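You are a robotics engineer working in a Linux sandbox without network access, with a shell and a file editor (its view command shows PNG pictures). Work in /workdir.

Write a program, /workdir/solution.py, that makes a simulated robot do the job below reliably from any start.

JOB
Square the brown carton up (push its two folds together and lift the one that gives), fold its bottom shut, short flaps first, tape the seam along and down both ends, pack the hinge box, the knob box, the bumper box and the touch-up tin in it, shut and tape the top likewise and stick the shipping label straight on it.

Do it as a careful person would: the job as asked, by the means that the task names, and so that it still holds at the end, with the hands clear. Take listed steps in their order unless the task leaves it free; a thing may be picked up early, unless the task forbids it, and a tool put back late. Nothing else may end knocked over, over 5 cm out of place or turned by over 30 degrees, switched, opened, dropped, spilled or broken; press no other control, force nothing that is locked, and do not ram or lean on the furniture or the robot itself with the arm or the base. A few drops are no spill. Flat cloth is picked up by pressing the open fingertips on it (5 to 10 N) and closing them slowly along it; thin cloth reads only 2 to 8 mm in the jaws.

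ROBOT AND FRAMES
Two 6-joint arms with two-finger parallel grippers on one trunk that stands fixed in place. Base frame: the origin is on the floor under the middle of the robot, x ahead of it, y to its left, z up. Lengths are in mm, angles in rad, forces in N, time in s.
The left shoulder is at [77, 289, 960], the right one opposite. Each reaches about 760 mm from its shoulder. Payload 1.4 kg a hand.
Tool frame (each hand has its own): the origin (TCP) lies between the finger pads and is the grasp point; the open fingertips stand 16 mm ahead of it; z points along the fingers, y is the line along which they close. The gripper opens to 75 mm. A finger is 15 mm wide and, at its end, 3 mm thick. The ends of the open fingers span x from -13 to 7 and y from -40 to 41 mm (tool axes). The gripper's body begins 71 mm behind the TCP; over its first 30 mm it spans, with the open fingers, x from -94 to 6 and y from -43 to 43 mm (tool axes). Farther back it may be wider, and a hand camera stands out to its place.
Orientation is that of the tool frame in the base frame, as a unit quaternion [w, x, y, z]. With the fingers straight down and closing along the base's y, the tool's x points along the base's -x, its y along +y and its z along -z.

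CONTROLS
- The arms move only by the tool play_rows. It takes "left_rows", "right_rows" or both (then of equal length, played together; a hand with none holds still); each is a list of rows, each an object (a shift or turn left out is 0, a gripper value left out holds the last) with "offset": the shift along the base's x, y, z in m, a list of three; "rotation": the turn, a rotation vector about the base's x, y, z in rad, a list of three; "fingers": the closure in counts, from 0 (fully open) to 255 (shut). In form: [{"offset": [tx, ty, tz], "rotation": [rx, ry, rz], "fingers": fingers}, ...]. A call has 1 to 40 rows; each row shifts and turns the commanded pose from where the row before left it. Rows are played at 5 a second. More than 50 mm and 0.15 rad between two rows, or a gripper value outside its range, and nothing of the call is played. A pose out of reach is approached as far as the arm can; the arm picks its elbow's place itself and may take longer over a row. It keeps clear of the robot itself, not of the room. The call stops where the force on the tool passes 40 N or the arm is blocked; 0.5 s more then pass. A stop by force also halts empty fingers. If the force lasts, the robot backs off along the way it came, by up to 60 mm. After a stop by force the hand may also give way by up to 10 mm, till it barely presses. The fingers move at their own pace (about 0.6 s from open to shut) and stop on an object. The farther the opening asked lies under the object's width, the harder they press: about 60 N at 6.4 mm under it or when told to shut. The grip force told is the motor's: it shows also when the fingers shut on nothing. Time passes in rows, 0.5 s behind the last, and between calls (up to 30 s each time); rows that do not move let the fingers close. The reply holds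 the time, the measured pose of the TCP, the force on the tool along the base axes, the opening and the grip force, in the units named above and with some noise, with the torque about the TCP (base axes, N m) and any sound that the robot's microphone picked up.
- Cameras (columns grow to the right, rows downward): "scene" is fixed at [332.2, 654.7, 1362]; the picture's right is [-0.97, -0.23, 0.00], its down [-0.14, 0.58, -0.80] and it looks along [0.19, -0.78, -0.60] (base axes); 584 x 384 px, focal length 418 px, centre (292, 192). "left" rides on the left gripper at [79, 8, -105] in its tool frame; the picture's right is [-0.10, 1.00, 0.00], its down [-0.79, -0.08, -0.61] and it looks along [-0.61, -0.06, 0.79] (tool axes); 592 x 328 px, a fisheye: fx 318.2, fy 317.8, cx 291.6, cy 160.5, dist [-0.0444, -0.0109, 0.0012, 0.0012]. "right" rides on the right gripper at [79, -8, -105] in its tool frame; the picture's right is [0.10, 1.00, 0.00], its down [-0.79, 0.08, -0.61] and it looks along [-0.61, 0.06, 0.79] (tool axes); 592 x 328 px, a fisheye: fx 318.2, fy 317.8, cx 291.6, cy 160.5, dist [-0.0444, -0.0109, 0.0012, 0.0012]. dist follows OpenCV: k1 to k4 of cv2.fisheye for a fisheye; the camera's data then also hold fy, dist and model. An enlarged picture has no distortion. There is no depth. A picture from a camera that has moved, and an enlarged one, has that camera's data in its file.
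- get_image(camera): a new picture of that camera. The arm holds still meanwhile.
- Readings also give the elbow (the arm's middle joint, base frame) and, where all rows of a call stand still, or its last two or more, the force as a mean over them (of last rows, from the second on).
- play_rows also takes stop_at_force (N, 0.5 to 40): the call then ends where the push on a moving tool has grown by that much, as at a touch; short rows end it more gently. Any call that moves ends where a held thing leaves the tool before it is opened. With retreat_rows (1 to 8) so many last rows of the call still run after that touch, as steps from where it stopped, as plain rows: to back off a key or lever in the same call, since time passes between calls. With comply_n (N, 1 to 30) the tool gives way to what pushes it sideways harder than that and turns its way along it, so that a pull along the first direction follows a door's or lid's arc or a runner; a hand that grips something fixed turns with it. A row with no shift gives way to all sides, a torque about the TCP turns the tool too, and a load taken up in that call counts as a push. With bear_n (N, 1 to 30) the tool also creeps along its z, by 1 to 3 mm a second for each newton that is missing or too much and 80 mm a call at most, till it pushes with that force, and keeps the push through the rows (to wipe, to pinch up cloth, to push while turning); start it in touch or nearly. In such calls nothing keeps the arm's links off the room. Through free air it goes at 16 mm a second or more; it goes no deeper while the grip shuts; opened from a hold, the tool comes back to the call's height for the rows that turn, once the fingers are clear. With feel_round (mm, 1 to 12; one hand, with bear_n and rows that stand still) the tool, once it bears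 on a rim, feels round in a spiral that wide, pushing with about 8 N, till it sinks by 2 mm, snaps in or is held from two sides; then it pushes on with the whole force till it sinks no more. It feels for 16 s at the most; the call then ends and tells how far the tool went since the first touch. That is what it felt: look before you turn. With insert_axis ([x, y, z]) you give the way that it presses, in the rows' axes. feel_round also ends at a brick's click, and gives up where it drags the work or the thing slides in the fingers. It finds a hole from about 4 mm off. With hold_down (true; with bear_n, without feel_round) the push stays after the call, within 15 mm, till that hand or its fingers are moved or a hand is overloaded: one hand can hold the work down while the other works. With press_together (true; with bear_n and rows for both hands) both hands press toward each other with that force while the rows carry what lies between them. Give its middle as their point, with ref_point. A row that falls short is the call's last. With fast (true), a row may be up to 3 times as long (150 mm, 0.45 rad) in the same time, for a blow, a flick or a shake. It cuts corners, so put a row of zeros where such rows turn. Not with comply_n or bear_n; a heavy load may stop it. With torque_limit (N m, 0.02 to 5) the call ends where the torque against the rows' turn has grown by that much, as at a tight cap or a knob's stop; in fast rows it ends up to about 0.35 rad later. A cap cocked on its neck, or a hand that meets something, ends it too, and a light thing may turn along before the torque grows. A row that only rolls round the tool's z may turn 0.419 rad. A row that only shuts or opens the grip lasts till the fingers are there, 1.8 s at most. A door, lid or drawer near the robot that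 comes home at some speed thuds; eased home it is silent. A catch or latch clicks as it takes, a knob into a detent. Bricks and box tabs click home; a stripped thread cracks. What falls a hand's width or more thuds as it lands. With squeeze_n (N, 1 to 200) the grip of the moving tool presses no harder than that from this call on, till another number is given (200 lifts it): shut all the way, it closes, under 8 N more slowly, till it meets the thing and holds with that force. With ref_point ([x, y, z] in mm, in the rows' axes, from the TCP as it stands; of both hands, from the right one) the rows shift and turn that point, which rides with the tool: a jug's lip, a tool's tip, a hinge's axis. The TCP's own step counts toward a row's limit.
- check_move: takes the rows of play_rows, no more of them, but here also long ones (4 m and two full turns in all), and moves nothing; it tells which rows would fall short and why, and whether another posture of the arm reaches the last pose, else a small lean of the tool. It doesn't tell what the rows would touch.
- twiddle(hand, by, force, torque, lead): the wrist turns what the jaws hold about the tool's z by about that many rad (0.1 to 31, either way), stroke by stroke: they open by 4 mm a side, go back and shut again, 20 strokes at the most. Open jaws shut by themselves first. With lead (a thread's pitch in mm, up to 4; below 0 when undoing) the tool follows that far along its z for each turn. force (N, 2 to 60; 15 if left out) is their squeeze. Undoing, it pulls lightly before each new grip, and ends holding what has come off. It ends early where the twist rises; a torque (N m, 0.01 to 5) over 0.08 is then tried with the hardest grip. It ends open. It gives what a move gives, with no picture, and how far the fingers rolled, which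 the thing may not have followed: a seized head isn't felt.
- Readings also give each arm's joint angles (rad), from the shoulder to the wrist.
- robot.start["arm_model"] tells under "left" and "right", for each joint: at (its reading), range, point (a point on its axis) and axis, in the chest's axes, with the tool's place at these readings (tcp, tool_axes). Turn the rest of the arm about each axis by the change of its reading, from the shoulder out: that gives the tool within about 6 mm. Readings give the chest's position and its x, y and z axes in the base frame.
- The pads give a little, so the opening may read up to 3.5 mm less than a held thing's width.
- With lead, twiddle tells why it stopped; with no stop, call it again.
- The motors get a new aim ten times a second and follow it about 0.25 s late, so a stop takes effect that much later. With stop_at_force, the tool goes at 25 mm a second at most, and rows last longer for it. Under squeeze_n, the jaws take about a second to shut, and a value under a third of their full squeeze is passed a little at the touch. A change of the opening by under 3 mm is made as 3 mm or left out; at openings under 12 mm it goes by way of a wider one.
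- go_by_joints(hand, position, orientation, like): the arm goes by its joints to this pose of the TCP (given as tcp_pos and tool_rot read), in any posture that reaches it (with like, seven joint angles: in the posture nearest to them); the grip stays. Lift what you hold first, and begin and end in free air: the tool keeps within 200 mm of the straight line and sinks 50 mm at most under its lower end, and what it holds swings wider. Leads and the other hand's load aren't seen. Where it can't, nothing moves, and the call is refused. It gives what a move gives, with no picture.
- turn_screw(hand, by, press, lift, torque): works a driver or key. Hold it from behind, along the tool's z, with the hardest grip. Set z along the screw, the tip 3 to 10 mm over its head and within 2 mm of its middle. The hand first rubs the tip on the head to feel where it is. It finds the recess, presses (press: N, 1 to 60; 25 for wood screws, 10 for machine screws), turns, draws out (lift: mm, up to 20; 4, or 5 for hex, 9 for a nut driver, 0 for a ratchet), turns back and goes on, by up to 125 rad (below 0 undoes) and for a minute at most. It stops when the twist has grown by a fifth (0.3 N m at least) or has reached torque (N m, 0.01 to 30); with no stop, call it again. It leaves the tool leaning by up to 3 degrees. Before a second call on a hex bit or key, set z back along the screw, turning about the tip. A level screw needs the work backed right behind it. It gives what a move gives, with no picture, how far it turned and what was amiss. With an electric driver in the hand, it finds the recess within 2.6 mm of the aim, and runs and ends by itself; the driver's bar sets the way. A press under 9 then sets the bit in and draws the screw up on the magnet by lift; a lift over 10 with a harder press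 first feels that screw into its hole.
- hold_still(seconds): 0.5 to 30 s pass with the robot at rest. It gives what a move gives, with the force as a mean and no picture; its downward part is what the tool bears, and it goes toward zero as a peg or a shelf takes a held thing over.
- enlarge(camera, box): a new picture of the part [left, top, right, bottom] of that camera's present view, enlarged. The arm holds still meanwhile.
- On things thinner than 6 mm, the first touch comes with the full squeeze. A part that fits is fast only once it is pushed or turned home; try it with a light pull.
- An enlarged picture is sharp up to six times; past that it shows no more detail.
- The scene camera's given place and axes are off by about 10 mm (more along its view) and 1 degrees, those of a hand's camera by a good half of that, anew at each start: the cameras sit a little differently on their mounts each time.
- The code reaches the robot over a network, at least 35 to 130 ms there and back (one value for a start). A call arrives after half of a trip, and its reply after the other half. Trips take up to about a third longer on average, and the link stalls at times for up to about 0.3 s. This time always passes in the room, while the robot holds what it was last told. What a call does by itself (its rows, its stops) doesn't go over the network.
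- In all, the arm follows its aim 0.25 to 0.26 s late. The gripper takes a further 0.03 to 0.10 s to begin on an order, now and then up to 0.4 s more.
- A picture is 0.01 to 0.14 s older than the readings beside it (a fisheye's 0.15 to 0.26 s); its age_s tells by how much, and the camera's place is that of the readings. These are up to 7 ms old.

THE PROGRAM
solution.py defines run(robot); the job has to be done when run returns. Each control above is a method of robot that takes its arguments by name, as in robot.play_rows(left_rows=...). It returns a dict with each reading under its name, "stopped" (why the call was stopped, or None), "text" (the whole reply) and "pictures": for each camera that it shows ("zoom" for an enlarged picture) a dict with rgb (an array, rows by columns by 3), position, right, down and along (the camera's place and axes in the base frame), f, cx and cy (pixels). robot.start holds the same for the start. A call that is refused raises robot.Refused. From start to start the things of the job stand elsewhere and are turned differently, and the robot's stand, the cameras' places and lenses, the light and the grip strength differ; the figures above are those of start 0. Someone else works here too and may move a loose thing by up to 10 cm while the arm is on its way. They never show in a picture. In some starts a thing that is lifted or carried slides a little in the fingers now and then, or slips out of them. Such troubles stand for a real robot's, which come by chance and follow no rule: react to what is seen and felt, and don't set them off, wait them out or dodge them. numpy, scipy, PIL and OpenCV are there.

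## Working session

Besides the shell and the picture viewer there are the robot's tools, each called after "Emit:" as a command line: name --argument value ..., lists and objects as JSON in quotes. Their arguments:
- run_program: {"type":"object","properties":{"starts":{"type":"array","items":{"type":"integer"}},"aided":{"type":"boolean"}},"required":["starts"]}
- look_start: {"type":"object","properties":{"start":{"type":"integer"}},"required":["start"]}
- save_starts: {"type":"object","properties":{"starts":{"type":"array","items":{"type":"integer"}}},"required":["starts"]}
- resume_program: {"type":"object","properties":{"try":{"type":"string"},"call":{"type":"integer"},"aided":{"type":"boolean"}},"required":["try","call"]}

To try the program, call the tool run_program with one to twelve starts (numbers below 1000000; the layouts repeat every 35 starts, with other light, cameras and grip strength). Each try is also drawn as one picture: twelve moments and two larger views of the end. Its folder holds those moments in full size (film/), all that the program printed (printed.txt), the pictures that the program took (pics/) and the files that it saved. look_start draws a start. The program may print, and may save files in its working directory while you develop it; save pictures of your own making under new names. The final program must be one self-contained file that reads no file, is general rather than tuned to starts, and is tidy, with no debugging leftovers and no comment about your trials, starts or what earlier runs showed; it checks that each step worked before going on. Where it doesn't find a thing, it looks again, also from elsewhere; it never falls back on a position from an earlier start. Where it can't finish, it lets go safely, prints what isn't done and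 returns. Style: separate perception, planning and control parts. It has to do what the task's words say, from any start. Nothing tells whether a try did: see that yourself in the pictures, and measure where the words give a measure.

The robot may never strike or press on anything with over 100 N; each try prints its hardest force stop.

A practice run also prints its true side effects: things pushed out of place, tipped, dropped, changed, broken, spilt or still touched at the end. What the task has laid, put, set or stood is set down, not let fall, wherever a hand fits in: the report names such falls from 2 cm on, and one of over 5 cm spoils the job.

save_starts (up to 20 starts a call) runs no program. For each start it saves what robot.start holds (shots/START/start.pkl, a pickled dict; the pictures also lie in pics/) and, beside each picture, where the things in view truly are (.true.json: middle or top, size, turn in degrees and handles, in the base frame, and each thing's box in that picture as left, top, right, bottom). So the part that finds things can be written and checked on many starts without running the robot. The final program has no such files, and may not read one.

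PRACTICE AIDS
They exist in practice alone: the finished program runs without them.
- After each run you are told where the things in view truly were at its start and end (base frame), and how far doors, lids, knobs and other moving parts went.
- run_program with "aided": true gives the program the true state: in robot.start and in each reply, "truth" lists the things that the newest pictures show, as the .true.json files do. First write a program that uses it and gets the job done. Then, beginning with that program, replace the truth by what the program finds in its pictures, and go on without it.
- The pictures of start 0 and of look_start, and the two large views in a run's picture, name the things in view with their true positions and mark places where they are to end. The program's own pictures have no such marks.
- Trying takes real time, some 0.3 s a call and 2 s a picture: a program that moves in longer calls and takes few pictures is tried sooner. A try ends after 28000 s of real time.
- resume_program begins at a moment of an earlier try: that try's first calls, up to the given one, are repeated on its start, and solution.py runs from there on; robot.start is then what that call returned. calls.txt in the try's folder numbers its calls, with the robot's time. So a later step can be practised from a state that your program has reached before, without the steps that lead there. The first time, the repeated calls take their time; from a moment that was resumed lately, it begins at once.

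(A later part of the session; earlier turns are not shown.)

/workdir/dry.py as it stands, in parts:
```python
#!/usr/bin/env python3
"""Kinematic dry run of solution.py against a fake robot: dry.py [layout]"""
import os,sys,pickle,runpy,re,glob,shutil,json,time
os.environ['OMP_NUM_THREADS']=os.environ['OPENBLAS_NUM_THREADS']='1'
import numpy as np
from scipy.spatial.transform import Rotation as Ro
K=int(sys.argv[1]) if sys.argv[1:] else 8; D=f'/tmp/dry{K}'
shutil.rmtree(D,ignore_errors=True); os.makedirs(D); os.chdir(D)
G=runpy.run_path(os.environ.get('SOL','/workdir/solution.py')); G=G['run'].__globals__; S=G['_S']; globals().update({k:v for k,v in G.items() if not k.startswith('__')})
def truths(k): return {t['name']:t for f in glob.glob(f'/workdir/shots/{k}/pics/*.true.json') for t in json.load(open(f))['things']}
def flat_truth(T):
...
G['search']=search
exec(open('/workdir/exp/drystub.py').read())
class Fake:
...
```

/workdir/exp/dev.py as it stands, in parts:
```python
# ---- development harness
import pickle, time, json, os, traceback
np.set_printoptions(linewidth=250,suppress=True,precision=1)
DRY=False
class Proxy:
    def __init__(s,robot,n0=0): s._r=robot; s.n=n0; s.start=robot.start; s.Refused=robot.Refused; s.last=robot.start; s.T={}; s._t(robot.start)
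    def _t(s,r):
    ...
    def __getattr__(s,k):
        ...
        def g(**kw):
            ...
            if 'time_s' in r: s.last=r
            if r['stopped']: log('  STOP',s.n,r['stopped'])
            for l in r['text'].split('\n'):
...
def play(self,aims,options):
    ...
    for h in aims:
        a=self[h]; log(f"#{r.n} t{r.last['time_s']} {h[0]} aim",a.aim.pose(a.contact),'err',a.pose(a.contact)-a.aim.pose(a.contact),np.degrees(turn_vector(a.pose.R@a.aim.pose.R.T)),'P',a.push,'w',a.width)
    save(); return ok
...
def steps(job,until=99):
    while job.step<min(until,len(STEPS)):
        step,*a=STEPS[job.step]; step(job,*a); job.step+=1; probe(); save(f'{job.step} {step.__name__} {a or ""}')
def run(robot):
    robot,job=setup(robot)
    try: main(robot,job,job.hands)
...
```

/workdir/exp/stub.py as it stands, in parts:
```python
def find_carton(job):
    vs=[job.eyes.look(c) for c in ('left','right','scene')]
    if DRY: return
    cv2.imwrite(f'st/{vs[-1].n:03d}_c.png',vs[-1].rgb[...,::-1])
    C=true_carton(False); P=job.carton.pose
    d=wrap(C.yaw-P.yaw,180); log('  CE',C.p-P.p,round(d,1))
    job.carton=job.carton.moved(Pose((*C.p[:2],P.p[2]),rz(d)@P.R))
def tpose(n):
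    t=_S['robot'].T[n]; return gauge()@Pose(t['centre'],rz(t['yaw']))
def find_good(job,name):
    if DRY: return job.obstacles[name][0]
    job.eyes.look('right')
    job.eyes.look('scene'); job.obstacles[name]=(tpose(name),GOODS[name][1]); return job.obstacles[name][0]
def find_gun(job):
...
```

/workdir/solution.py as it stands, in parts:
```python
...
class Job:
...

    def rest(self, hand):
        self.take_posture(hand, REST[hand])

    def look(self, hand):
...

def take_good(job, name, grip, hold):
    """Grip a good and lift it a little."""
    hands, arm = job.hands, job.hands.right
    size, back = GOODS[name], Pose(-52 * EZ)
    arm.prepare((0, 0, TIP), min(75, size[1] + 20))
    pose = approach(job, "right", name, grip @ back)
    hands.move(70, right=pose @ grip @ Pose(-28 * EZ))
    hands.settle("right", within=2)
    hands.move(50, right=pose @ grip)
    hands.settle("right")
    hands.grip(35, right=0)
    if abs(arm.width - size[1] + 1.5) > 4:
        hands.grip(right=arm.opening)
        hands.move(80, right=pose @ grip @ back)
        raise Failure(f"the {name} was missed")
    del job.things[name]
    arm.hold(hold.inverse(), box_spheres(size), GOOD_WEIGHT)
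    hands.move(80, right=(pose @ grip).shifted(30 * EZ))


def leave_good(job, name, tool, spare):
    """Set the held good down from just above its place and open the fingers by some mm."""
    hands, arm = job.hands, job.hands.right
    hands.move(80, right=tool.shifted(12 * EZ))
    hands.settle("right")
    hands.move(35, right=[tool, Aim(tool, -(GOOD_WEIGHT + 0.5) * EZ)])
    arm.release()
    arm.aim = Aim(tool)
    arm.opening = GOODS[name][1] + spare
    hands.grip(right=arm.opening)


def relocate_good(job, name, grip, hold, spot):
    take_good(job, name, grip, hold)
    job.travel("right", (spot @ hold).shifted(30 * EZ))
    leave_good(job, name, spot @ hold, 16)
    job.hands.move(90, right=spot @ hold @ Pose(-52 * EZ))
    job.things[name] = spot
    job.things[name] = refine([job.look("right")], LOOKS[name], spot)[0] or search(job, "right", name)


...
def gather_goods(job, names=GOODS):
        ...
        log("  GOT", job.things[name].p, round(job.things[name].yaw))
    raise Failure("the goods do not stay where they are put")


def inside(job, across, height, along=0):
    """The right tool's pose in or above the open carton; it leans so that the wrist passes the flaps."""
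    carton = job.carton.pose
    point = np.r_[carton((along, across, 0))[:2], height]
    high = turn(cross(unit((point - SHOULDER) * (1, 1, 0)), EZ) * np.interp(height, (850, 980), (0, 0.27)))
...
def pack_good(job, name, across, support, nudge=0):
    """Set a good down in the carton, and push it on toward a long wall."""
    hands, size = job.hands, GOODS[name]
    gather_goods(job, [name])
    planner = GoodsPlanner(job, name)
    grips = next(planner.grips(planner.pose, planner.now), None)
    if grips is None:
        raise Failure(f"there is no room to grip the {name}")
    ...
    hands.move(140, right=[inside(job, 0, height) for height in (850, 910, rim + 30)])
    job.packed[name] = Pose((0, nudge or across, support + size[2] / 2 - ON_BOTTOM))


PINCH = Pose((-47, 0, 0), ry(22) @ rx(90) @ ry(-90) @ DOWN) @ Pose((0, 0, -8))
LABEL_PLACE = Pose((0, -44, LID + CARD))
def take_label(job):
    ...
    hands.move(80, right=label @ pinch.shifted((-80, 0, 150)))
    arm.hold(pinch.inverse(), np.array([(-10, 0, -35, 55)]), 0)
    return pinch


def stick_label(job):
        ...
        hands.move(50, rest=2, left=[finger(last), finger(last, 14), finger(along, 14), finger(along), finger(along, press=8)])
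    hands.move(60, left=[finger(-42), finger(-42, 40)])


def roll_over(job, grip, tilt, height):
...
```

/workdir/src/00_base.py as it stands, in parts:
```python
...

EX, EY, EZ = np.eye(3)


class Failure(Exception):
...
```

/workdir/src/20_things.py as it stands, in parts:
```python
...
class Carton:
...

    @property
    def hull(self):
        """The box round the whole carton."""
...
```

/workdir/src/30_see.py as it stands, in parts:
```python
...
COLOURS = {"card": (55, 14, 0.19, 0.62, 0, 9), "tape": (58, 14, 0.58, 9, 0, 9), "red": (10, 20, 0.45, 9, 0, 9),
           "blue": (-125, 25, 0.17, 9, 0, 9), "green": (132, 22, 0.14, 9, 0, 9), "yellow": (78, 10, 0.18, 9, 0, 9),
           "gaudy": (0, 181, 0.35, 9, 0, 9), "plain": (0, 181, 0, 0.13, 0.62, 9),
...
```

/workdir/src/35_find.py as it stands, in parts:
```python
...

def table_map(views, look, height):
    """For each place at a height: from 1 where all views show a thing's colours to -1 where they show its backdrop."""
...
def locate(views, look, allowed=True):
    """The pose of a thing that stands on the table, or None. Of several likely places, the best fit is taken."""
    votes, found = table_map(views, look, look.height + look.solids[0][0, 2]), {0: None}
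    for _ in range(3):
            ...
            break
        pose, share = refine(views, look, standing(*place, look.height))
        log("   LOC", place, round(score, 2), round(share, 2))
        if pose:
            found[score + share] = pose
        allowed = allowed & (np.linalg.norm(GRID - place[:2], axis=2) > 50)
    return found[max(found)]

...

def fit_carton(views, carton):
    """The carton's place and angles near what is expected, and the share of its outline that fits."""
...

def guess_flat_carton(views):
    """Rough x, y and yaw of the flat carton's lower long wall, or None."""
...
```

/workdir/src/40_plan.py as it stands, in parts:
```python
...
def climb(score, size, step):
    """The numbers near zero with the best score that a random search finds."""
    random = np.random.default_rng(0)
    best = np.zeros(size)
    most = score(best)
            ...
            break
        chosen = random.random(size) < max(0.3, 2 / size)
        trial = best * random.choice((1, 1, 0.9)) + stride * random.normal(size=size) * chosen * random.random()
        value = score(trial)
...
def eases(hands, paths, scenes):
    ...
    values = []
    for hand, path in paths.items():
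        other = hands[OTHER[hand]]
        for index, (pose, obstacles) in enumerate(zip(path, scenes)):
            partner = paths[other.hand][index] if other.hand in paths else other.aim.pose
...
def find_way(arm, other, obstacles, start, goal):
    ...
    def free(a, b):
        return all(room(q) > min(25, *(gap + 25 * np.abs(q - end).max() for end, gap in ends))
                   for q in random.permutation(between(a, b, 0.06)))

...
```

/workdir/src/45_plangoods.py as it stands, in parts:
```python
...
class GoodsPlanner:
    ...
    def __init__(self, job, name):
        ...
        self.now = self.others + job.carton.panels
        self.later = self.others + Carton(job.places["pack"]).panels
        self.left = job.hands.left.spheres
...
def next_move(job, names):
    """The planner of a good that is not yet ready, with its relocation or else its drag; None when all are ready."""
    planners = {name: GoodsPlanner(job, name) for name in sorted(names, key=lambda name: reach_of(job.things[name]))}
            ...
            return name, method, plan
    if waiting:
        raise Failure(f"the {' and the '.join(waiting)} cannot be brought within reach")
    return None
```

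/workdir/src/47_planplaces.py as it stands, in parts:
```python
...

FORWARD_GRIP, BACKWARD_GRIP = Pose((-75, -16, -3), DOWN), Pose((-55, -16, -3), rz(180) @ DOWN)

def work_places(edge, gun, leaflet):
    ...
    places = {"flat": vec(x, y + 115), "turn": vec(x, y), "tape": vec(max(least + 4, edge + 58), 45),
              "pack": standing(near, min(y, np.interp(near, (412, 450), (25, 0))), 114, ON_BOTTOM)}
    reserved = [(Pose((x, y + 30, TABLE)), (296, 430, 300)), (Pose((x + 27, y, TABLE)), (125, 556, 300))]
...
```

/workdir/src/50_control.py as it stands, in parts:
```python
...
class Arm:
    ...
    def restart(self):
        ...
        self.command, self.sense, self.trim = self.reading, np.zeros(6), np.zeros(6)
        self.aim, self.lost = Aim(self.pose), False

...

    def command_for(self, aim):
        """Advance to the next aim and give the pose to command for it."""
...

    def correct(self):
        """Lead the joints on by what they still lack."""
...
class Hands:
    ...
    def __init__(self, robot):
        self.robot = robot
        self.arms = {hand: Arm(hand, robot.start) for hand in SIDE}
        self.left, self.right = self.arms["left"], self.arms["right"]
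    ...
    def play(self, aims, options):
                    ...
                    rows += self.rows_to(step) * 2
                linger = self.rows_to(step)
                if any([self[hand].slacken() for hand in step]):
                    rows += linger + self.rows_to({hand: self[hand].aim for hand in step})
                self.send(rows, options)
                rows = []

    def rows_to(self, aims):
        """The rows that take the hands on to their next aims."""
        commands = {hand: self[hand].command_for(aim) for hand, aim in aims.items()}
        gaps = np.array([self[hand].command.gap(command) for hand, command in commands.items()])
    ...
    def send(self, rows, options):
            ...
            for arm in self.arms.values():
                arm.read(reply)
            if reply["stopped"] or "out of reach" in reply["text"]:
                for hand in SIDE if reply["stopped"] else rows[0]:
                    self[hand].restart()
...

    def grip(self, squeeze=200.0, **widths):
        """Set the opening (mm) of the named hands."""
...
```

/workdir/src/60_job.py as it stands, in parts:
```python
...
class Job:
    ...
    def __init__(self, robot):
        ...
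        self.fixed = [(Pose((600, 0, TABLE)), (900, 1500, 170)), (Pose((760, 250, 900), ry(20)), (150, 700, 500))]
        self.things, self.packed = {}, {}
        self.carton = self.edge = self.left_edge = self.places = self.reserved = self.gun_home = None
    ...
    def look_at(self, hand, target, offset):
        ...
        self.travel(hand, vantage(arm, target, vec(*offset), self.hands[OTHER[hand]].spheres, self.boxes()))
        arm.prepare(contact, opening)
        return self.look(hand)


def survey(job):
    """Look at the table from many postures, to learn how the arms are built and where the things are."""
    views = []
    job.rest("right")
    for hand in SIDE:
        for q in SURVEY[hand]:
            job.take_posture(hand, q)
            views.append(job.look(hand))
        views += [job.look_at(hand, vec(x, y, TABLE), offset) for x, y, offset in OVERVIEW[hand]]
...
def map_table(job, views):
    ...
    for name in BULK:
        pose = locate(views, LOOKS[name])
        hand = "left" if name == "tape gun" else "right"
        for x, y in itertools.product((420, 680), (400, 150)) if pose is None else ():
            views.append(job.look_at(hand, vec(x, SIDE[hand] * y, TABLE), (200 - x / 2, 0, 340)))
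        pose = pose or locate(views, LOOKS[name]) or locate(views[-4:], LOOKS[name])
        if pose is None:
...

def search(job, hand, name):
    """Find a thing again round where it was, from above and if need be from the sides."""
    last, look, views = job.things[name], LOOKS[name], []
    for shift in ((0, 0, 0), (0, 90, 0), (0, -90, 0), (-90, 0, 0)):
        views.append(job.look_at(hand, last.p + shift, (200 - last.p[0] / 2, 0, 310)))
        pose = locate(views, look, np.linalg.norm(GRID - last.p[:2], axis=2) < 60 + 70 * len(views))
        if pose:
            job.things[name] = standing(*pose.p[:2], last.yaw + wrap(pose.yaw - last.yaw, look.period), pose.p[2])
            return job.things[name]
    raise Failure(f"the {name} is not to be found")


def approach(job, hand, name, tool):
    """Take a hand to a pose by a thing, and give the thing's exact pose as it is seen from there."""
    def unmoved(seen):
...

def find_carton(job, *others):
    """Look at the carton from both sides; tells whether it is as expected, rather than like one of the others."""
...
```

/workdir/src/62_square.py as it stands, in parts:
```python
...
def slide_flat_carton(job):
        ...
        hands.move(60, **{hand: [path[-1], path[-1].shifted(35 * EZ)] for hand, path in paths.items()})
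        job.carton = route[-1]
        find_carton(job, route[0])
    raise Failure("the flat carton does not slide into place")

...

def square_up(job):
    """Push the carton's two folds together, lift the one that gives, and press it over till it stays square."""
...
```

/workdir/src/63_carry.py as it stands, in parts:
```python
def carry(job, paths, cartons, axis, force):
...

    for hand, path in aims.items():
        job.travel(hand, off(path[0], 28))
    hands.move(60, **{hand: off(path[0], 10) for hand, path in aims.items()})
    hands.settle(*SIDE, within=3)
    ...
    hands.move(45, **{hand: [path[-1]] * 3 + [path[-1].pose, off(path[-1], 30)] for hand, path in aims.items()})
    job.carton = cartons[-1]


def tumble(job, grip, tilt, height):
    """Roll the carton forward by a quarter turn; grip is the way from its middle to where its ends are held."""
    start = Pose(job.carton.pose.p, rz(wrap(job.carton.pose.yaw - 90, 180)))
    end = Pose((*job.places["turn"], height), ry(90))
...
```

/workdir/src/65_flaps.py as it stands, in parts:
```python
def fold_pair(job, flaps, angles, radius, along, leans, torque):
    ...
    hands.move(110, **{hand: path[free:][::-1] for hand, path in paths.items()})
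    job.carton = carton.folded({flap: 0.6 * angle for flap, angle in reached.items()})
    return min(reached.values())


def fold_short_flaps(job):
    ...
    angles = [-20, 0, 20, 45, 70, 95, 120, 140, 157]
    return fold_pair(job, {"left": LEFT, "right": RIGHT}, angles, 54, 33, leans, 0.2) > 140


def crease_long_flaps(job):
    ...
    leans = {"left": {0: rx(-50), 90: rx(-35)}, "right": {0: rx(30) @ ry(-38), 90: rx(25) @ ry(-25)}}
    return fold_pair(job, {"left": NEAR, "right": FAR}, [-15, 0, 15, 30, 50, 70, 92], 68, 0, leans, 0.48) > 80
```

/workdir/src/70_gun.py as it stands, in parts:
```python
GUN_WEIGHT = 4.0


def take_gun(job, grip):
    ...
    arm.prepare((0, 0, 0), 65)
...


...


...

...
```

View /workdir/v/a.png

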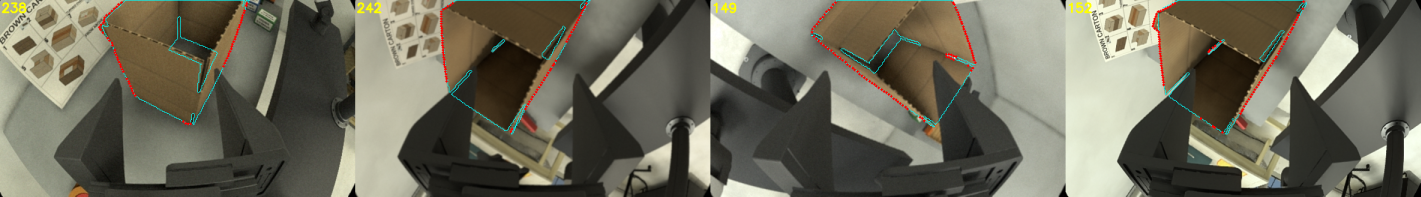

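```bash
cd /workdir
cat > /tmp/e.py <<'E'
from sub import *
sub('00','EX, EY, EZ = np.eye(3)\n','EX, EY, EZ = np.eye(3)\nRANDOM = np.random.default_rng(0)\n')
sub('30','"yellow": (78, 10, 0.18,','"yellow": (78, 10, 0.28,')
s=open('src/40_plan.py').read().replace('    random = np.random.default_rng(0)\n','').replace('random.random','RANDOM.random').replace('random.choice','RANDOM.choice').replace('random.normal','RANDOM.normal').replace('random.permutation','RANDOM.permutation')
open('src/40_plan.py','w').write(s)
cut('50','''    @property
    def lead(self):''','''    @property
    def point(self):''','')
cut('50','    def command_for(self, aim):','    def correct(self):','''    def command_for(self, aim, slack=False):
        """Advance to the next aim and give the pose to command for it.

        With slack, a command that lies far ahead is taken back by as much as the joints' friction makes up for.
        """
        q = self.joints_for(aim.pose)
        self.sense = np.clip(self.sense + (q - self.build.joints(self.aim.pose)[0]) / 0.003, -1, 1)
        self.aim = aim
        weight = weight_torques(self.hand, q)
        effort = (joint_torques(self.hand, q, self.contact, aim.force)
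                  + joint_torques(self.hand, q, self.load[0], self.load[1] * EZ))
        sense = -0.5 * np.tanh(effort / 0.1) if slack and self.strained else self.sense
        lead = sense * (JOINT_LAG + JOINT_LAG_PER_NM * np.abs(effort - weight)) + effort / JOINT_STIFFNESS
        reading = q - self.build.twist(weight - JOINT_STIFFNESS * lead)
        q = np.clip(reading + lead + self.trim, JOINT_RANGE[:, 0] + 0.03, JOINT_RANGE[:, 1] - 0.03)
        q[2] = max(q[2], FOREARM_BEND + 0.2)
        command = arm_chain(self.hand, q)[0]
        self.strained = command.gap(arm_chain(self.hand, reading)[0])[0] > np.clip(6 * np.linalg.norm(aim.force), 38, 90)
        return command.shifted(max(0, 2 - body_gap(command)) * EX)

''')
sub('50','self.aim, self.lost = Aim(self.pose), False','self.aim, self.lost, self.strained = Aim(self.pose), False, False',
'''                linger = self.rows_to(step)
                if any([self[hand].slacken() for hand in step]):
                    rows += linger + self.rows_to({hand: self[hand].aim for hand in step})
''','''                if any(self[hand].strained for hand in step):
                    rows += self.rows_to(step) + self.rows_to(step, slack=True)
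''','def rows_to(self, aims):','def rows_to(self, aims, slack=False):','command_for(aim) for hand','command_for(aim, slack) for hand',
'''        self.robot = robot
        self.arms =''','''        self.robot, self.heard = robot, ""
        self.arms =''',
'''                arm.read(reply)
            if reply["stopped"] or''','''                arm.read(reply)
            self.heard += "".join(line for line in reply["text"].splitlines() if line.startswith("heard"))
            if reply["stopped"] or''',
'''    def grip(self, squeeze''','''    def back_off(self, hand, obstacles):
        """Stop pushing, and take a hand a short way straight to where it has most room."""
        arm, other = self[hand], self[OTHER[hand]].spheres
        here, back = arm.pose, -45 * arm.pose.R[:, 2]
        shifts = [60 * EZ, back, back + 60 * EZ, 200 * EZ, *(rz(yaw) @ (35, 0, 50) for yaw in range(0, 360, 90))]
        shift = max(shifts, key=lambda way: sum(ease(arm, here.shifted(share * way), other, obstacles) for share in (0.2, 0.5, 1)))
        self.move(80, **{hand: [here, here.shifted(shift)]})

    def grip(self, squeeze''')

# perception
cut('35','def fit_carton(views, carton):','def guess_flat_carton','''def carton_shifts(views, carton):
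    """Rough guesses at the x, y and yaw by which the carton is off, the likelier ones first."""
    yield np.zeros(3)
    yield match(views, LOOKS["carton"], lambda x: [block(*carton.nudged(*x).hull)], (0, 0, 0), (60, 60, 15), 60)[0]
    middle, size = carton.hull
    look = Look(["card"], ["plain"], [block(Pose(R=middle.R), size)])
    (*place, yaw), _ = best_place(table_map(views, look, middle.p[2]), look, range(-54, 55, 9), within(middle, 220))
    yield vec(*(place - carton.nudged(0, 0, yaw).hull[0].p[:2]), yaw)


def fit_carton(views, carton):
    """The carton's place and angles near what is expected, and the share of its outline that fits."""
    def shaped(x):
        return Carton(carton.nudged(*x[:3]).pose, carton.corner + x[3], carton.lower, carton.upper + x[4:])

    flat = carton.corner < 10
    spread = np.r_[15, 15, 5, 0.1 if flat or carton.lower.any() else 5, [0.1 if flat else 10] * 4]
    fits = [match(views, LOOKS["carton"], lambda x: shaped(x).solids, np.r_[shift, np.zeros(5)], spread)
            for shift in carton_shifts(views, carton)]
    numbers, doubt, share = max(fits, key=lambda found: found[2])
    log("   FC", numbers, doubt, [round(f[2], 2) for f in fits], shaped(numbers).corner, shaped(numbers).upper)
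    return shaped(numbers), share * (doubt[:2].max() < 3)


def bare_share(view, carton):
    """In what share of the carton's expected picture the bare table shows."""
    rows, columns = (index[::23] for index in np.nonzero(view.mask("table", "card", "tape")))
    inside = ray_gaps(view.pose.p, view.rays(np.column_stack([columns, rows])) @ view.pose.R.T, carton.solids) < -6
    return view.mask("table")[rows, columns][inside].sum() / (inside.sum() + 100)


''')
sub('35','''def table_map(views''','''def within(pose, distance):
    return np.linalg.norm(GRID - pose.p[:2], axis=2) < distance


def table_map(views''',
'''    """The pose of a thing that stands on the table, or None. Of several likely places, the best fit is taken."""
    votes, found = table_map(views, look, look.height + look.solids[0][0, 2]), {0: None}''','''    """The pose of a thing that stands on the table, or None, and how well it fits: the best of several likely places."""
    votes, found = table_map(views, look, look.height + look.solids[0][0, 2]), {0: (None, 0)}''',
'''        pose, share = refine(views, look, standing(*place, look.height))
        log("   LOC", place, round(score, 2), round(share, 2))
        if pose:
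            found[score + share] = pose
        allowed = allowed & (np.linalg.norm(GRID - place[:2], axis=2) > 50)
''','''        rough = standing(*place, look.height)
        pose, share = refine(views, look, rough)
        log("   LOC", place, round(score, 2), round(share, 2))
        if pose:
            found[score + share] = pose, share
        allowed = allowed & ~within(rough, 50)
''')
sub('60','''        pose = locate(views, LOOKS[name])
''','''        pose = locate(views, LOOKS[name])[0]
''','pose = pose or locate(views, LOOKS[name]) or locate(views[-4:], LOOKS[name])','pose = pose or locate(views, LOOKS[name])[0] or locate(views[-4:], LOOKS[name])[0]',
'''        arm.prepare(contact, opening)
        return self.look(hand)
''','''        arm.prepare(contact, opening)
        return self.look(hand)

    def close_in(self, **goals):
        """Take hands to poses by the carton, and make sure from there that it is still in its place."""
        for hand, goal in goals.items():
            self.travel(hand, goal)
        shares = [bare_share(self.look(hand), self.carton) for hand in goals]
        log("   BARE", np.round(shares, 3).tolist())
        if max(shares) > 0.12:
            raise Failure("the carton has been moved")
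''')
cut('60','def search(job, hand, name):','def approach(','''def search(job, hand, name):
    """Find a thing again round where it was, from above and if need be from the sides."""
    last, look, views = job.things[name], LOOKS[name], []
    for shift in ((0, 0, 0), (0, 90, 0), (0, -90, 0), (-90, 0, 0)):
        views.append(job.look_at(hand, last.p + shift, (200 - last.p[0] / 2, 0, 310)))
        pose, share = max(refine(views, look, last), locate(views, look, within(last, 60 + 70 * len(views))),
                          key=lambda found: found[1] if found[0] else 0)
        if pose and share > 0.8 - 0.08 * len(views):
            job.things[name] = standing(*pose.p[:2], last.yaw + wrap(pose.yaw - last.yaw, look.period), pose.p[2])
            return job.things[name]
    raise Failure(f"the {name} is not to be found")


''')
cut('60','def find_carton(job, *others):',None,'''def find_carton(job):
    """Look at the carton from both sides; tells whether it is as expected, rather than in another possible state."""
    views = []
    for offset in ((-70, 260, 330), (-170, 130, 370)):
        views += [job.look_at(hand, job.carton.pose.p, np.multiply(offset, (1, side, 1))) for hand, side in SIDE.items()]
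        cartons, shares = zip(*[fit_carton(views, carton) for carton in (job.carton, *job.possible)])
        if max(shares) > 0.72 - 0.06 * len(views):
            job.carton, job.possible, job.views = cartons[np.argmax(shares)], [], views
            return np.argmax(shares) == 0
    raise Failure("the carton does not look as it should")


''')
sub('60','self.things, self.packed = {}, {}','self.things, self.packed, self.possible, self.views = {}, {}, [], []')

# squaring
sub('62','''        for hand, path in paths.items():
            job.travel(hand, path[0].shifted(30 * EZ))
''','''        job.close_in(**{hand: path[0].shifted(30 * EZ) for hand, path in paths.items()})
''','''        job.carton = route[-1]
        find_carton(job, route[0])
''','''        job.carton, job.possible = route[-1], route[:1]
        find_carton(job)
''')
cut('62','def square_up(job):',None,'''def open_carton(job):
    """Push the carton's two folds together, lift the one that gives, and press it over so that it stays square."""
    hands, folds, start = job.hands, Folds(job), job.carton.corner
    staying, rising = folds.staying, folds.rising
    job.close_in(left=staying(start, aside=8, up=60).pose, right=rising(start, aside=8, up=60).pose)
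    hands.move(100, left=staying(start, aside=8, up=12), right=rising(start, aside=8, up=12))
    hands.settle(*SIDE)
    job.possible = [lying_carton(*folds.place(angle), angle) for angle in (30, 60, 90)]
    if start < 10:
        hands.move(40, rest=2, left=staying(FLAT, press=2, aside=8), right=rising(FLAT, press=2, aside=8))
        hands.move(30, rest=2, left=staying(FLAT, 2, 2), right=rising(FLAT, 2, 1.5))
        hands.move(30, rest=2, left=staying(FLAT, 6, 4), right=rising(FLAT, 7, 1))
        for push in (7, 10, 13):
            hands.move(40, rest=1, left=staying(7, 0.8 * push, 4), right=rising(7, push))
            log("  POP", push, folds.rise, hands.left.point - hands.right.point)
            probe()
    for angles in ((12,), (18,), (25, 35), (45, 55, 65), (75, 85, 95), (102, 108)):
        if angles[-1] > start:
            folds.open(*np.maximum(angles, start))
            log("  POP", angles, folds.rise, hands.left.point - hands.right.point)
            probe()
    hands.move(60, right=rising(110, 1, 6.5))
    hands.move(100, left=[staying(108, aside=50, up=40), staying(108, aside=120, up=160)])
    hands.move(60, right=[rising(angle, 1, 4.5) for angle in (120, 130, 138, 146)])
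    hands.wait(7)
    probe()
    hands.move(80, right=[rising(135, 0, 3), rising(120, 0, 2), rising(105, 0, 1), rising(92), rising(90, aside=40, up=20)])
    job.possible = [job.carton, lying_carton(*folds.place(146), 60), lying_carton(*folds.place(146), 30)]
    job.carton = lying_carton(*folds.place(146), 90)
    find_carton(job)


def square_up(job):
    if job.carton.corner < 10:
        slide_flat_carton(job)
    if job.carton.corner < 83:
        open_carton(job)
    if job.carton.corner < 83:
        raise Failure("the carton does not stay square")


''')

# carrying
sub('63','''    for hand, path in aims.items():
        job.travel(hand, off(path[0], 28))
''','''    job.close_in(**{hand: off(path[0], 28) for hand, path in aims.items()})
    job.possible = [cartons[-1].righted()]
''','''    job.carton = cartons[-1]
''','''    job.carton, job.possible = cartons[-1].righted(), cartons[:1]
    find_carton(job)
''','''    start = Pose(job.carton.pose.p, rz(wrap''','''    start = Pose(job.carton.pose.p, rz(wrap''')
open('src/63_carry.py','a').write('''def roll_over(job, grip, tilt, height):
    """Roll the carton over so that its middle comes to a height."""
    if abs(job.carton.pose.p[2] - height) > 15:
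        tumble(job, vec(*grip), tilt, height)
    if abs(job.carton.pose.p[2] - height) > 15:
        raise Failure("the carton has not rolled over")


def turn_to(job, place, yaw, slack=1.0):
    """See to it that the standing carton is at one of the places to work at, at a yaw."""
    for _ in range(5):
        pose = job.carton.pose
        log("  AT", pose.p[:2] - job.places[place], round(pose.yaw - yaw, 1))
        if np.linalg.norm(pose.p[:2] - job.places[place]) < 13 * slack and abs(pose.yaw - yaw) < 4 * slack:
            return
        regrip = (pose.yaw - 42) * (yaw - 42) < 0 and max(pose.yaw, yaw) > 60
        shift_carton(job, job.places[place], 50 if regrip else yaw)
        slack *= 1.15
    raise Failure("the carton does not slide into place")


''')
sub('65','''    for hand, path in paths.items():
        job.travel(hand, path[0])
''','''    job.close_in(**{hand: path[0] for hand, path in paths.items()})
    job.possible = [carton.folded(dict.fromkeys(flaps.values(), 0.6 * angles[-1]))]
''','''    job.carton = carton.folded({flap: 0.6 * angle for flap, angle in reached.items()})
    return min(reached.values())
''','''    job.carton, job.possible = carton.folded({flap: 0.6 * angle for flap, angle in reached.items()}), []
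    job.possible = [job.carton.folded({flap: carton.upper[flap] + 10}) for flap in flaps.values()]
    find_carton(job)
''','    return fold_pair(job, {"left": LEFT, "right": RIGHT}, angles, 54, 33, leans, 0.2) > 140\n','    fold_pair(job, {"left": LEFT, "right": RIGHT}, angles, 54, 33, leans, 0.2)\n',
'    return fold_pair(job, {"left": NEAR, "right": FAR}, [-15, 0, 15, 30, 50, 70, 92], 68, 0, leans, 0.48) > 80\n','''    fold_pair(job, {"left": NEAR, "right": FAR}, [-15, 0, 15, 30, 50, 70, 92], 68, 0, leans, 0.48)


def fold_flaps(job, place, yaw):
    """Fold the upper flaps, the short ones first; for those the carton stands at a place and a yaw."""
    if min(job.carton.upper[[LEFT, RIGHT]]) < 84:
        turn_to(job, place, yaw, 2)
        fold_short_flaps(job)
    if min(job.carton.upper[[LEFT, RIGHT]]) < 84:
        raise Failure("a short flap does not stay down")
    if min(job.carton.upper[[NEAR, FAR]]) < 40:
        turn_to(job, "tape", 45, 1.5)
        crease_long_flaps(job)
    if min(job.carton.upper[[NEAR, FAR]]) < 40:
        raise Failure("a long flap does not fold")
''')
sub('47','"pack": standing(near, min(y, np.interp(near, (412, 450), (25, 0))), 114, ON_BOTTOM)}','"pack": vec(near, min(y, np.interp(near, (412, 450), (25, 0))))}',
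'FORWARD_GRIP, BACKWARD_GRIP =','PACK_YAW, TAPE_YAW = 114, 25\nFORWARD_GRIP, BACKWARD_GRIP =')
sub('45','Carton(job.places["pack"]).panels','Carton(standing(*job.places["pack"], PACK_YAW, ON_BOTTOM)).panels',
'''    if waiting:
        raise Failure(f"the {' and the '.join(waiting)} cannot be brought within reach")
''','','"""The planner of a good that is not yet ready, with its relocation or else its drag; None when all are ready."""','"""The name of a good that is not yet ready, with its relocation or else its drag; None if there is no such move."""')
E
python3 /tmp/e.py; grep -E "POP|T#" runs/067_start{8,12}/log.txt | grep -A1 POP | cut -d: -f2 | cut -c1-150 | awk '/POP/{printf "%s ",$0;next}{print $10,$11,$12,$13}' | cut -c1-130
```

```text
  POP 7 22.694944175493266 [-10.7 407.4 -26. ] RW=2 C=[426.0, 154.0, 747.0]
  POP 10 23.189923229428974 [-10.8 408.6 -26.7] RW=4 C=[426.0, 154.0, 745.0]
  POP 13 23.302189810447363 [-10.6 408.6 -26.9] RW=8 C=[426.0, 154.0, 742.0]
  POP (12,) 37.164415270019205 [-10.6 405.1 -40.4] RW=13 C=[426.0, 154.0, 742.0]
  POP (18,) 54.09035439483948 [ -9.4 400.  -57.6] RW=19 C=[425.0, 154.0, 742.0]
  POP (25, 35) 98.19394745116158 [ -10.1  378.  -101.8] RW=33 C=[426.0, 156.0, 743.0]
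  POP (45, 55, 65) 154.9352987720021 [ -10.4  307.8 -150.6] RW=68 C=[423.0, 134.0, 746.0]
  POP (75, 85, 95) 169.31284667786855 [  -8.7  210.9 -163.7] RW=101 C=[422.0, 56.0, 747.0]
  POP (102, 108) 160.6660432989625 [ -11.6  174.4 -154.1] LW=114 RW=114 C=[424.0, 32.0,
   
  POP 7 20.37654034897462 [-23.2 406.2 -23.8] RW=2 C=[388.0, 179.0, 746.0]
  POP 10 22.385042042877036 [-24.3 407.2 -25.8] RW=2 C=[388.0, 179.0, 747.0]
  POP 13 22.094797069509855 [-24.6 407.5 -25.7] RW=8 C=[388.0, 179.0, 742.0]
  POP (12,) 31.931176631545828 [-22.5 405.4 -35.7] RW=11 C=[387.0, 179.0, 742.0]
  POP (18,) 49.32432364113781 [-22.8 400.2 -53.1] RW=17 C=[387.0, 179.0, 742.0]
  POP (25, 35) 94.56950544575106 [-21.  380.  -97.7] RW=31 C=[387.0, 185.0, 744.0]
  POP (45, 55, 65) 153.4402411426576 [ -16.6  309.1 -147. ] RW=68 C=[389.0, 159.0, 748.0]
  POP (75, 85, 95) 168.45711185617 [ -15.4  212.2 -159.2] RW=101 C=[392.0, 74.0, 749.0]
  POP (102, 108) 159.75022064025842 [ -14.7  174.9 -150.8] RW=114 C=[392.0, 47.0, 749.0]
```

```bash
cd /workdir; cat > /tmp/e.py <<'E'
from sub import *
cut('62','''    @property
    def rise(self):''','def open_carton','''    @property
    def angle(self):
        """How far the carton is open, judged by the distance between the fingertips."""
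        chord = np.linalg.norm(self.hands.left.point - self.hands.right.point)
        return np.degrees(np.arccos(min((chord ** 2 - LENGTH ** 2 - WIDTH ** 2) / (2 * LENGTH * WIDTH), 1)))


def break_folds(hands, folds):
    """Lift one fold of the flat carton a little, and push till the walls give."""
    staying, rising = folds.staying, folds.rising
    hands.move(40, rest=2, left=staying(FLAT, press=2, aside=8), right=rising(FLAT, press=2, aside=8))
    hands.move(30, rest=2, left=staying(FLAT, 2, 2), right=rising(FLAT, 2, 1.5))
    hands.move(30, rest=2, left=staying(FLAT, 6, 4), right=rising(FLAT, 7, 1))
    for push in (7, 10, 13, 15):
        hands.move(40, rest=2, left=staying(7, 0.8 * push, 4), right=rising(7, push))
        log("  POP", push, folds.angle, hands.left.point - hands.right.point)
        probe()
    for angles in ((12,), (18,), (25, 35)):
        folds.open(*angles)
        log("  POP", angles, folds.angle, hands.left.point - hands.right.point)
        probe()
    if folds.angle < 22:
        hands.move(50, left=staying(FLAT, 3, 3), right=rising(FLAT, 3))
        raise Failure("the carton's folds do not give")


''')
cut('62','''        hands.move(40, rest=2, left=staying(FLAT, press=2, aside=8), right=rising(FLAT, press=2, aside=8))
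        hands.move(30''','    hands.move(60, right=rising(110, 1, 6.5))','''        break_folds(hands, folds)
    for angles in ((35, 45, 55, 65), (75, 85, 95), (102, 108)):
        folds.open(*np.maximum(angles, start))
        log("  POP", angles, folds.angle, hands.left.point - hands.right.point)
        probe()
''')
sub('62','''        break_folds(hands, folds)
''','''        break_folds(hands, folds)
    else:
        folds.open(start)
''')
open('src/70_gun.py','w').write('''GUN_WEIGHT = 4.0
ROLLER_PUSH, ROLLER_PRESS, HOLDER_PRESS = 6.3, 8.0, 14.0


def take_gun(job, grip):
    """Grip the lying gun's handle with the left hand."""
    hands, arm = job.hands, job.hands.left
    arm.prepare((0, 0, 0), 65)
    gun = approach(job, "left", "tape gun", grip.shifted(110 * EZ))
    hands.move(100, left=gun @ grip)
    hands.settle("left")
    hands.grip(left=0)
    if abs(arm.width - 22) > 5:
        hands.grip(left=arm.opening)
        raise Failure("the tape gun's handle was missed")
    arm.hold(grip.inverse(), gun_spheres(), GUN_WEIGHT)
    return job.things.pop("tape gun")


def lay_gun(job, gun, grip):
    """Set the held gun down at a place and leave it."""
    hands, arm, tool = job.hands, job.hands.left, gun @ grip
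    arm.contact = vec(0, 0, 0)
    if arm.aim.pose.gap(tool)[0] > 30:
        job.travel("left", tool.shifted(90 * EZ))
        hands.move(100, left=tool.shifted(20 * EZ))
    hands.settle("left", within=3)
    hands.move(50, rest=1, left=[tool, Aim(tool, -GUN_WEIGHT * EZ)])
    arm.release()
    arm.aim, job.things["tape gun"] = Aim(tool), gun
    hands.grip(left=60)
    hands.move(left=tool.shifted(90 * EZ))


def swing_gun(job, goal):
    """Move the lying gun to a place near by, just above the table."""
    gun = take_gun(job, FORWARD_GRIP)
    job.borrowed["left"] = "tape gun", gun, FORWARD_GRIP
    job.gun_home = job.gun_home or gun
    job.hands.move(110, left=[(gun.blend(goal, share) @ FORWARD_GRIP).shifted(18 * EZ) for share in np.linspace(0, 1, 5)])
    lay_gun(job, goal, FORWARD_GRIP)
    approach(job, "left", "tape gun", FORWARD_GRIP.shifted(110 * EZ))


def park_gun(job):
    swing_gun(job, gun_park(job))


def return_gun(job):
    swing_gun(job, job.gun_home)


class Seam:
    """Aims for the gun's roller and for the hand that holds the flaps, along the carton's upper seam."""

    WALL, TOP = END + ROLLER_RADIUS, ROLLER_RADIUS

    def __init__(self, job):
        self.hands, self.top = job.hands, job.carton.pose @ Pose(LID * EZ)
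        self.slid = 0.0
        job.hands.left.contact = BACKWARD_GRIP.inverse()(ROLLER)
        job.hands.right.prepare((6, 0, TIP), 75)

    def roller(self, along, up, slope, push=0, press=0):
        """The roller's middle at a place, with the handle rising ahead of it at a slope (degrees)."""
        gun = self.top @ Pose((along + self.slid, 0, up), ry(-slope) @ rz(180) @ rx(90)) @ Pose(-ROLLER)
        return Aim(gun @ BACKWARD_GRIP, self.top.R @ (push, 0, -press))

    def holder(self, place, heading, lean, push, press):
        return Aim(self.top @ self.hands.right.touching(place, rz(heading) @ ry(-lean) @ DOWN),
                   self.top.R @ (push, 0, -press))

    def astride(self, up=0, push=0, press=0, heading=69, aside=0):
        """One fingertip on each long flap, ahead of the roller."""
        return self.holder((45, aside, up), heading, 62, push, press)

    def beside(self, up=0, push=0, press=0, aside=-63):
        """Both fingertips on one long flap, out of the roller's way."""
        return self.holder((self.slid - 20, aside, up), 72, 52, push, press)

    def roll(self, *aims, speed=50, **holder):
        """Take the roller through aims, and tell how far along and up it has got."""
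        self.hands.move(speed, rest=1, left=list(aims), **holder)
        place = self.top.inverse()(self.hands.left.point) - self.slid * EX
        log("  R", self.top.inverse()(aims[-1].pose(self.hands.left.contact)) - self.slid * EX, place, self.top.R.T @ self.hands.left.push, [round(a.command.gap(a.reading)[0]) for a in self.hands.arms.values()])
        return place[::2]

    def steer(self, places, slope, push=0, press=0):
        """Take the roller to places in turn, leading it on by what it lacks; tells where it has got to."""
        lead, free = np.zeros(2), (push == 0, press == 0)
        for place in places:
            for _ in range(4):
                reached = self.roll(self.roller(*place + lead, slope, push, press))
                lack = (place - reached) * free
                lead += 0.7 * lack
                if np.abs(lack).max() < (4 if place is places[-1] else 10):
                    break
        if np.abs(lack).max() > 10:
            raise Failure("the tape gun's roller is stuck")
        return reached


def hold_flaps_shut(job, seam):
    hands = job.hands
    job.close_in(right=seam.astride(78, heading=45).pose)
    hands.settle("right", within=2.5)
    hands.move(50, rest=2, right=[seam.astride(48, heading=45), seam.astride(15, press=9, heading=56),
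                                  seam.astride(press=HOLDER_PRESS)])
    log("  HOLD", seam.top.inverse()(hands.right.point))
    job.possible = [job.carton, job.carton.folded({NEAR: 90}), job.carton.folded({FAR: 90})]
    job.carton = job.carton.folded({NEAR: 90, FAR: 90})
    if abs(seam.top.inverse()(hands.right.point)[2]) > 9:
        raise Failure("the long flaps do not lie flat")


def start_tape(job, seam):
    """Roll the tape up the near end and on to both long flaps."""
    wall, top, roller = -seam.WALL, seam.TOP, seam.roller
    job.travel("left", roller(wall - 28, -40, 92).pose)
    seam.roll(roller(wall - 7, -43, 90))
    job.hands.settle("left", within=2.5)
    seam.roll(roller(wall, -43, 90, push=ROLLER_PUSH), speed=30, right=seam.astride(push=-3, press=HOLDER_PRESS))
    along, up = seam.steer([(wall, -25), (wall, -9)], 90, push=ROLLER_PUSH)
    seam.slid = along - wall
    seam.roll(roller(wall, up, 90, push=1), right=seam.astride(press=HOLDER_PRESS))
    seam.steer([(wall + 2, top + 3)], 90)
    seam.roll(roller(-116, top + 3, 90))
    seam.steer([(-112, top)], 90, press=2)
    seam.roll(roller(-112, top, 90, press=ROLLER_PRESS))
    seam.steer([(-55 - max(seam.slid - 6, 0), top)], 88, press=ROLLER_PRESS)


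def finish_tape(job, seam):
    """Move the holding hand aside, roll on along the seam and down the far end, and cut the tape."""
    wall, top, roller = seam.WALL + 2, seam.TOP, seam.roller
    seam.roll(Aim(job.hands.left.aim.pose, -10 * EZ), speed=80,
              right=[seam.astride(), seam.astride(15), seam.astride(15, aside=-80), seam.beside(15, aside=-80),
                     seam.beside(15), seam.beside(), seam.beside(press=HOLDER_PRESS)])
    seam.roll(roller(30, top, 62, press=ROLLER_PRESS))
    along, _ = seam.steer([(88, top), (111, top)], 42, press=ROLLER_PRESS - 0.5)
    seam.roll(roller(along, top, 42, press=2), roller(wall - 4, top, 42, press=1.5), roller(wall + 2, -3, 42))
    _, up = seam.steer([(wall, -10)], 42, push=-2)
    seam.roll(roller(wall, up, 42, push=-ROLLER_PUSH), right=seam.beside(push=4, press=HOLDER_PRESS))
    _, up = seam.steer([(wall, -28), (wall, -42)], 42, push=-ROLLER_PUSH)
    seam.roll(roller(wall, up, 42, push=-2), right=seam.beside(push=1, press=HOLDER_PRESS))
    seam.roll(roller(wall, -72, 42, push=-2))
    seam.roll(roller(wall, -72, 52, push=-2), roller(wall + 6, -72, 62, push=-5), right=seam.beside(push=3, press=HOLDER_PRESS))
    seam.roll(roller(wall + 6, -72, 62), roller(wall + 42, -61, 62), right=seam.beside(press=HOLDER_PRESS))
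    job.hands.move(80, right=[seam.beside(), seam.beside(35, aside=-80)])


def tape_seam(job):
    turn_to(job, "tape", TAPE_YAW)
    job.rest("right")
    gun = take_gun(job, BACKWARD_GRIP)
    job.borrowed["left"] = "tape gun", gun, BACKWARD_GRIP
    job.hands.move(100, left=(gun @ BACKWARD_GRIP).shifted(110 * EZ))
    seam = Seam(job)
    hold_flaps_shut(job, seam)
    start_tape(job, seam)
    finish_tape(job, seam)
    job.carton = job.carton.moved(job.carton.pose @ Pose(seam.slid * EX))
    job.rest("right")
    lay_gun(job, gun, BACKWARD_GRIP)
    if not find_carton(job):
        raise Failure("the tape does not hold the flaps shut")
    job.carton = job.carton.folded(dict.fromkeys(range(4), 90))


''')
cut('75','def take_good','def relocate_good','''def take_good(job, name, grip, hold):
    """Grip a good and lift it a little."""
    hands, arm = job.hands, job.hands.right
    size, back = GOODS[name], Pose(-52 * EZ)
    arm.prepare((0, 0, TIP), min(75, size[1] + 20))
    pose = approach(job, "right", name, grip @ back)
    hands.move(70, right=pose @ grip @ Pose(-28 * EZ))
    hands.settle("right", within=2)
    hands.move(50, right=pose @ grip)
    hands.settle("right")
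    if arm.pose.gap(arm.aim.pose)[0] < 8:
        hands.grip(35, right=0)
    if abs(arm.width - size[1] + 1.5) > 4:
        hands.grip(right=arm.opening)
        hands.move(80, right=[arm.pose, arm.pose @ back])
        search(job, "right", name)
        raise Failure(f"the {name} was missed")
    job.borrowed["right"] = name, job.things.pop(name), hold
    arm.hold(hold.inverse(), box_spheres(size), GOOD_WEIGHT)
    hands.move(80, right=(pose @ grip).shifted(30 * EZ))


def leave_good(job, name, tool, spare):
    """Set the held good down from just above its place and open the fingers by some mm."""
    hands, arm = job.hands, job.hands.right
    hands.move(80, right=tool.shifted(12 * EZ))
    hands.settle("right")
    hands.move(35, right=[tool, Aim(tool, -(GOOD_WEIGHT + 0.5) * EZ)])
    if arm.pose.p[2] - tool.p[2] > 8:
        raise Failure(f"something is in the way of the {name}")
    arm.release()
    arm.aim = Aim(tool)
    arm.opening = GOODS[name][1] + spare
    hands.grip(right=arm.opening)


def lay_good(job, name, spot, hold):
    """Set the held good down on the table and leave it."""
    job.travel("right", (spot @ hold).shifted(30 * EZ))
    leave_good(job, name, spot @ hold, 16)
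    job.hands.move(90, right=spot @ hold @ Pose(-52 * EZ))
    job.things[name] = spot


''')
sub('75','''    job.travel("right", (spot @ hold).shifted(30 * EZ))
    leave_good(job, name, spot @ hold, 16)
    job.hands.move(90, right=spot @ hold @ Pose(-52 * EZ))
    job.things[name] = spot
    job.things[name] = refine''','''    lay_good(job, name, spot, hold)
    job.things[name] = refine''',
'''    raise Failure("the goods do not stay where they are put")
''','''    raise Failure("the goods do not stay where they are put")


def clear_table(job):
    """Move those goods that stand where the carton is to go."""
    gather_goods(job, [name for name in GOODS if GoodsPlanner(job, name).gap(job.things[name], job.reserved) <= 0])
''','''    hands, size = job.hands, GOODS[name]
    gather_goods(job, [name])
''','''    hands, size = job.hands, GOODS[name]
    turn_to(job, "pack", PACK_YAW, 1.5)
    job.rest("left")
    gather_goods(job, [name])
''','''    job.packed[name] = Pose((0, nudge or across, support + size[2] / 2 - ON_BOTTOM))
''','''    job.packed[name] = Pose((0, nudge or across, support + size[2] / 2 - ON_BOTTOM))
    pose, share = refine([job.look_at("right", job.carton.pose.p, (0, -20, 330))], LOOKS[name], job.carton.pose @ job.packed[name])
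    log("  IN", name, pose and ((job.carton.pose.inverse() @ pose).p, round(pose.yaw - job.carton.pose.yaw, 1)), share)
''')
sub('60','self.things, self.packed, self.possible, self.views = {}, {}, [], []','self.things, self.packed, self.borrowed, self.possible, self.views = {}, {}, {}, [], []',
'''    def rest(self, hand):
        self.take_posture(hand, REST[hand])
''','''    def rest(self, *hands):
        for hand in hands:
            arm = self.hands[hand]
            if arm.lost or np.abs(arm.build.joints(arm.aim.pose)[0] - REST[hand]).max() > 0.01:
                self.take_posture(hand, REST[hand])
''')
sub('78','''    hands.move(60, left=[finger(-42), finger(-42, 40)])
''','''    hands.move(60, left=[finger(-42), finger(-42, 40)])
    job.look_at("left", goal.p, (-60, 60, 300))
''','''    arm.hold(pinch.inverse(), np.array([(-10, 0, -35, 55)]), 0)
''','''    arm.hold(pinch.inverse(), np.array([(-10, 0, -35, 55)]), 0)
    job.borrowed["right"] = "label", label, pinch
    job.look("right")
''')
open('src/80_main.py','w').write('''# The stages of the job; each step is a function and what it takes besides the job.
STAGES = {
    "making room on the table": [(survey,), (clear_table,), (park_gun,)],
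    "squaring the carton up": [(square_up,), (roll_over, (0, 0, 25), 24, ON_FLAPS)],
    "folding the bottom shut": [(fold_flaps, "turn", 90)],
    "taping the bottom": [(tape_seam,)],
    "packing the goods": [(Job.rest, "left"), (gather_goods,), (turn_to, "turn", 90), (roll_over, (0, 0, 0), 35, ON_WALL),
                          (roll_over, (-22, 0, 25), 30, ON_BOTTOM), (pack_good, "knob box", -27, FLOOR, -59),
                          (pack_good, "bumper box", 22, FLOOR - 2, 66), (pack_good, "hinge box", 3, FLOOR),
                          (pack_good, "touch-up tin", 4, FLOOR + 45), (find_carton,)],
    "folding the top shut": [(fold_flaps, "pack", PACK_YAW)],
    "taping the top": [(tape_seam,)],
    "putting the tape gun back": [(return_gun,)],
    "sticking the label on": [(stick_label,), (Job.rest, "left", "right")],
}
ATTEMPTS = 4


def let_go(job):
    """Take the hands clear, and put back what they hold."""
    for hand, arm in job.hands.arms.items():
        name, pose, grip = job.borrowed.get(hand, (None,) * 3)
        if arm.held and arm.width < 10 and name != "label":
            fallen = arm.pose @ grip.inverse()
            job.things[name] = standing(*fallen.p[:2], fallen.yaw, pose.p[2])
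            arm.release()
        job.hands.back_off(hand, job.boxes())
    for hand in ("right", "left"):
        name, pose, grip = job.borrowed[hand] if job.hands[hand].held else (None,) * 3
        if name == "tape gun":
            lay_gun(job, pose, grip)
        elif name in GOODS:
            lay_good(job, name, pose, grip)
        job.rest(hand)


def attempt(job, step, *details):
    """Do a step; when it fails, let go, look at the carton anew and try again. Tells whether it was done."""
    for count in range(ATTEMPTS):
        try:
            if count:
                let_go(job)
            if count and job.carton:
                find_carton(job)
            step(job, *details)
            return True
        except (Failure, job.robot.Refused) as trouble:
            log("FAIL", trouble, traceback.format_exc().count("File"), [f.name for f in traceback.extract_tb(trouble.__traceback__)][1:5])
            print(f"Trouble: {trouble}.")
    return False


def run(robot):
    job = Job(robot)
    for index, steps in enumerate(STAGES.values()):
        if not all(attempt(job, *step) for step in steps):
            with contextlib.suppress(Failure, robot.Refused):
                let_go(job)
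                if job.gun_home and job.gun_home.gap(job.things["tape gun"])[1] > 0.2:
                    return_gun(job)
            print("Not done:", ", ".join(list(STAGES)[index:]) + ".")
            return
    print("The carton is packed, taped and labelled.")
''')
s=open('exp/dev.py').read()
s=s.replace('''        step,*a=STEPS[job.step]; step(job,*a); job.step+=1;''','''        step,*a=STEPS[job.step]
        if not attempt(job,step,*a): log('GAVE UP'); return
        job.step+=1;''').replace("DRY=False\n","DRY=False\nSTEPS=sum(STAGES.values(),[])\n")
s=s.replace("if r['stopped']: log('  STOP',s.n,r['stopped'])","if r['stopped']: log('  STOP',s.n,r['stopped'],[(a.command.p,r.get(h+'_tcp_pos')) for h,a in _S['job'].hands.arms.items()])")
s=s.replace("'P',a.push,'w',a.width)","'P',a.push,'w',a.width,'g',round(a.command.gap(a.reading)[0]))")
s=s.replace("# ---- development harness","\n\n# ---- development harness")
open('exp/dev.py','w').write(s)
open('exp/drystub.py','w').write("G['bare_share']=lambda v,c:0\n")
open('release','w').write('''#!/usr/bin/env python3
"""Build the final, self-contained solution.py from src."""
import glob,re,py_compile
s=''.join(open(f).read() for f in sorted(glob.glob('/workdir/src/[0-8]*.py')))
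s=re.sub(r'(?m)^ +(log|probe)\\(.*\\n','',s).rstrip()+'\\n'
open('/workdir/solution.py','w').write(s); py_compile.compile('/workdir/solution.py',doraise=True)
print(len(s.splitlines()),'lines; longest',max(map(len,s.splitlines())))
''')
E
python3 /tmp/e.py; chmod +x release; ./mk all
```

```text
^^^^^^^^^^^^^^^^
  File "/workdir/solution.py", line 1291, in travel
    self.play({hand: [Aim(pose, fingers=fingers) for pose in path + [goal]]}, {})
    ~~~~~~~~~^^^^^^^^^^^^^^^^^^^^^^^^^^^^^^^^^^^^^^^^^^^^^^^^^^^^^^^^^^^^^^^^^^^^
  File "/workdir/solution.py", line 2217, in play
    ok=_play(self,aims,options); r=self.robot
  File "/workdir/solution.py", line 1214, in play
    rows += self.rows_to(step)
            ~~~~~~~~~~~~^^^^^^
  File "/workdir/solution.py", line 1225, in rows_to
    commands = {hand: self[hand].command_for(aim, slack) for hand, aim in aims.items()}
                      ~~~~~~~~~~~~~~~~~~~~~~^^^^^^^^^^^^
TypeError: c() takes 2 positional arguments but 3 were given

8 done 2 rows 0 calls 0 cpu 1 
```

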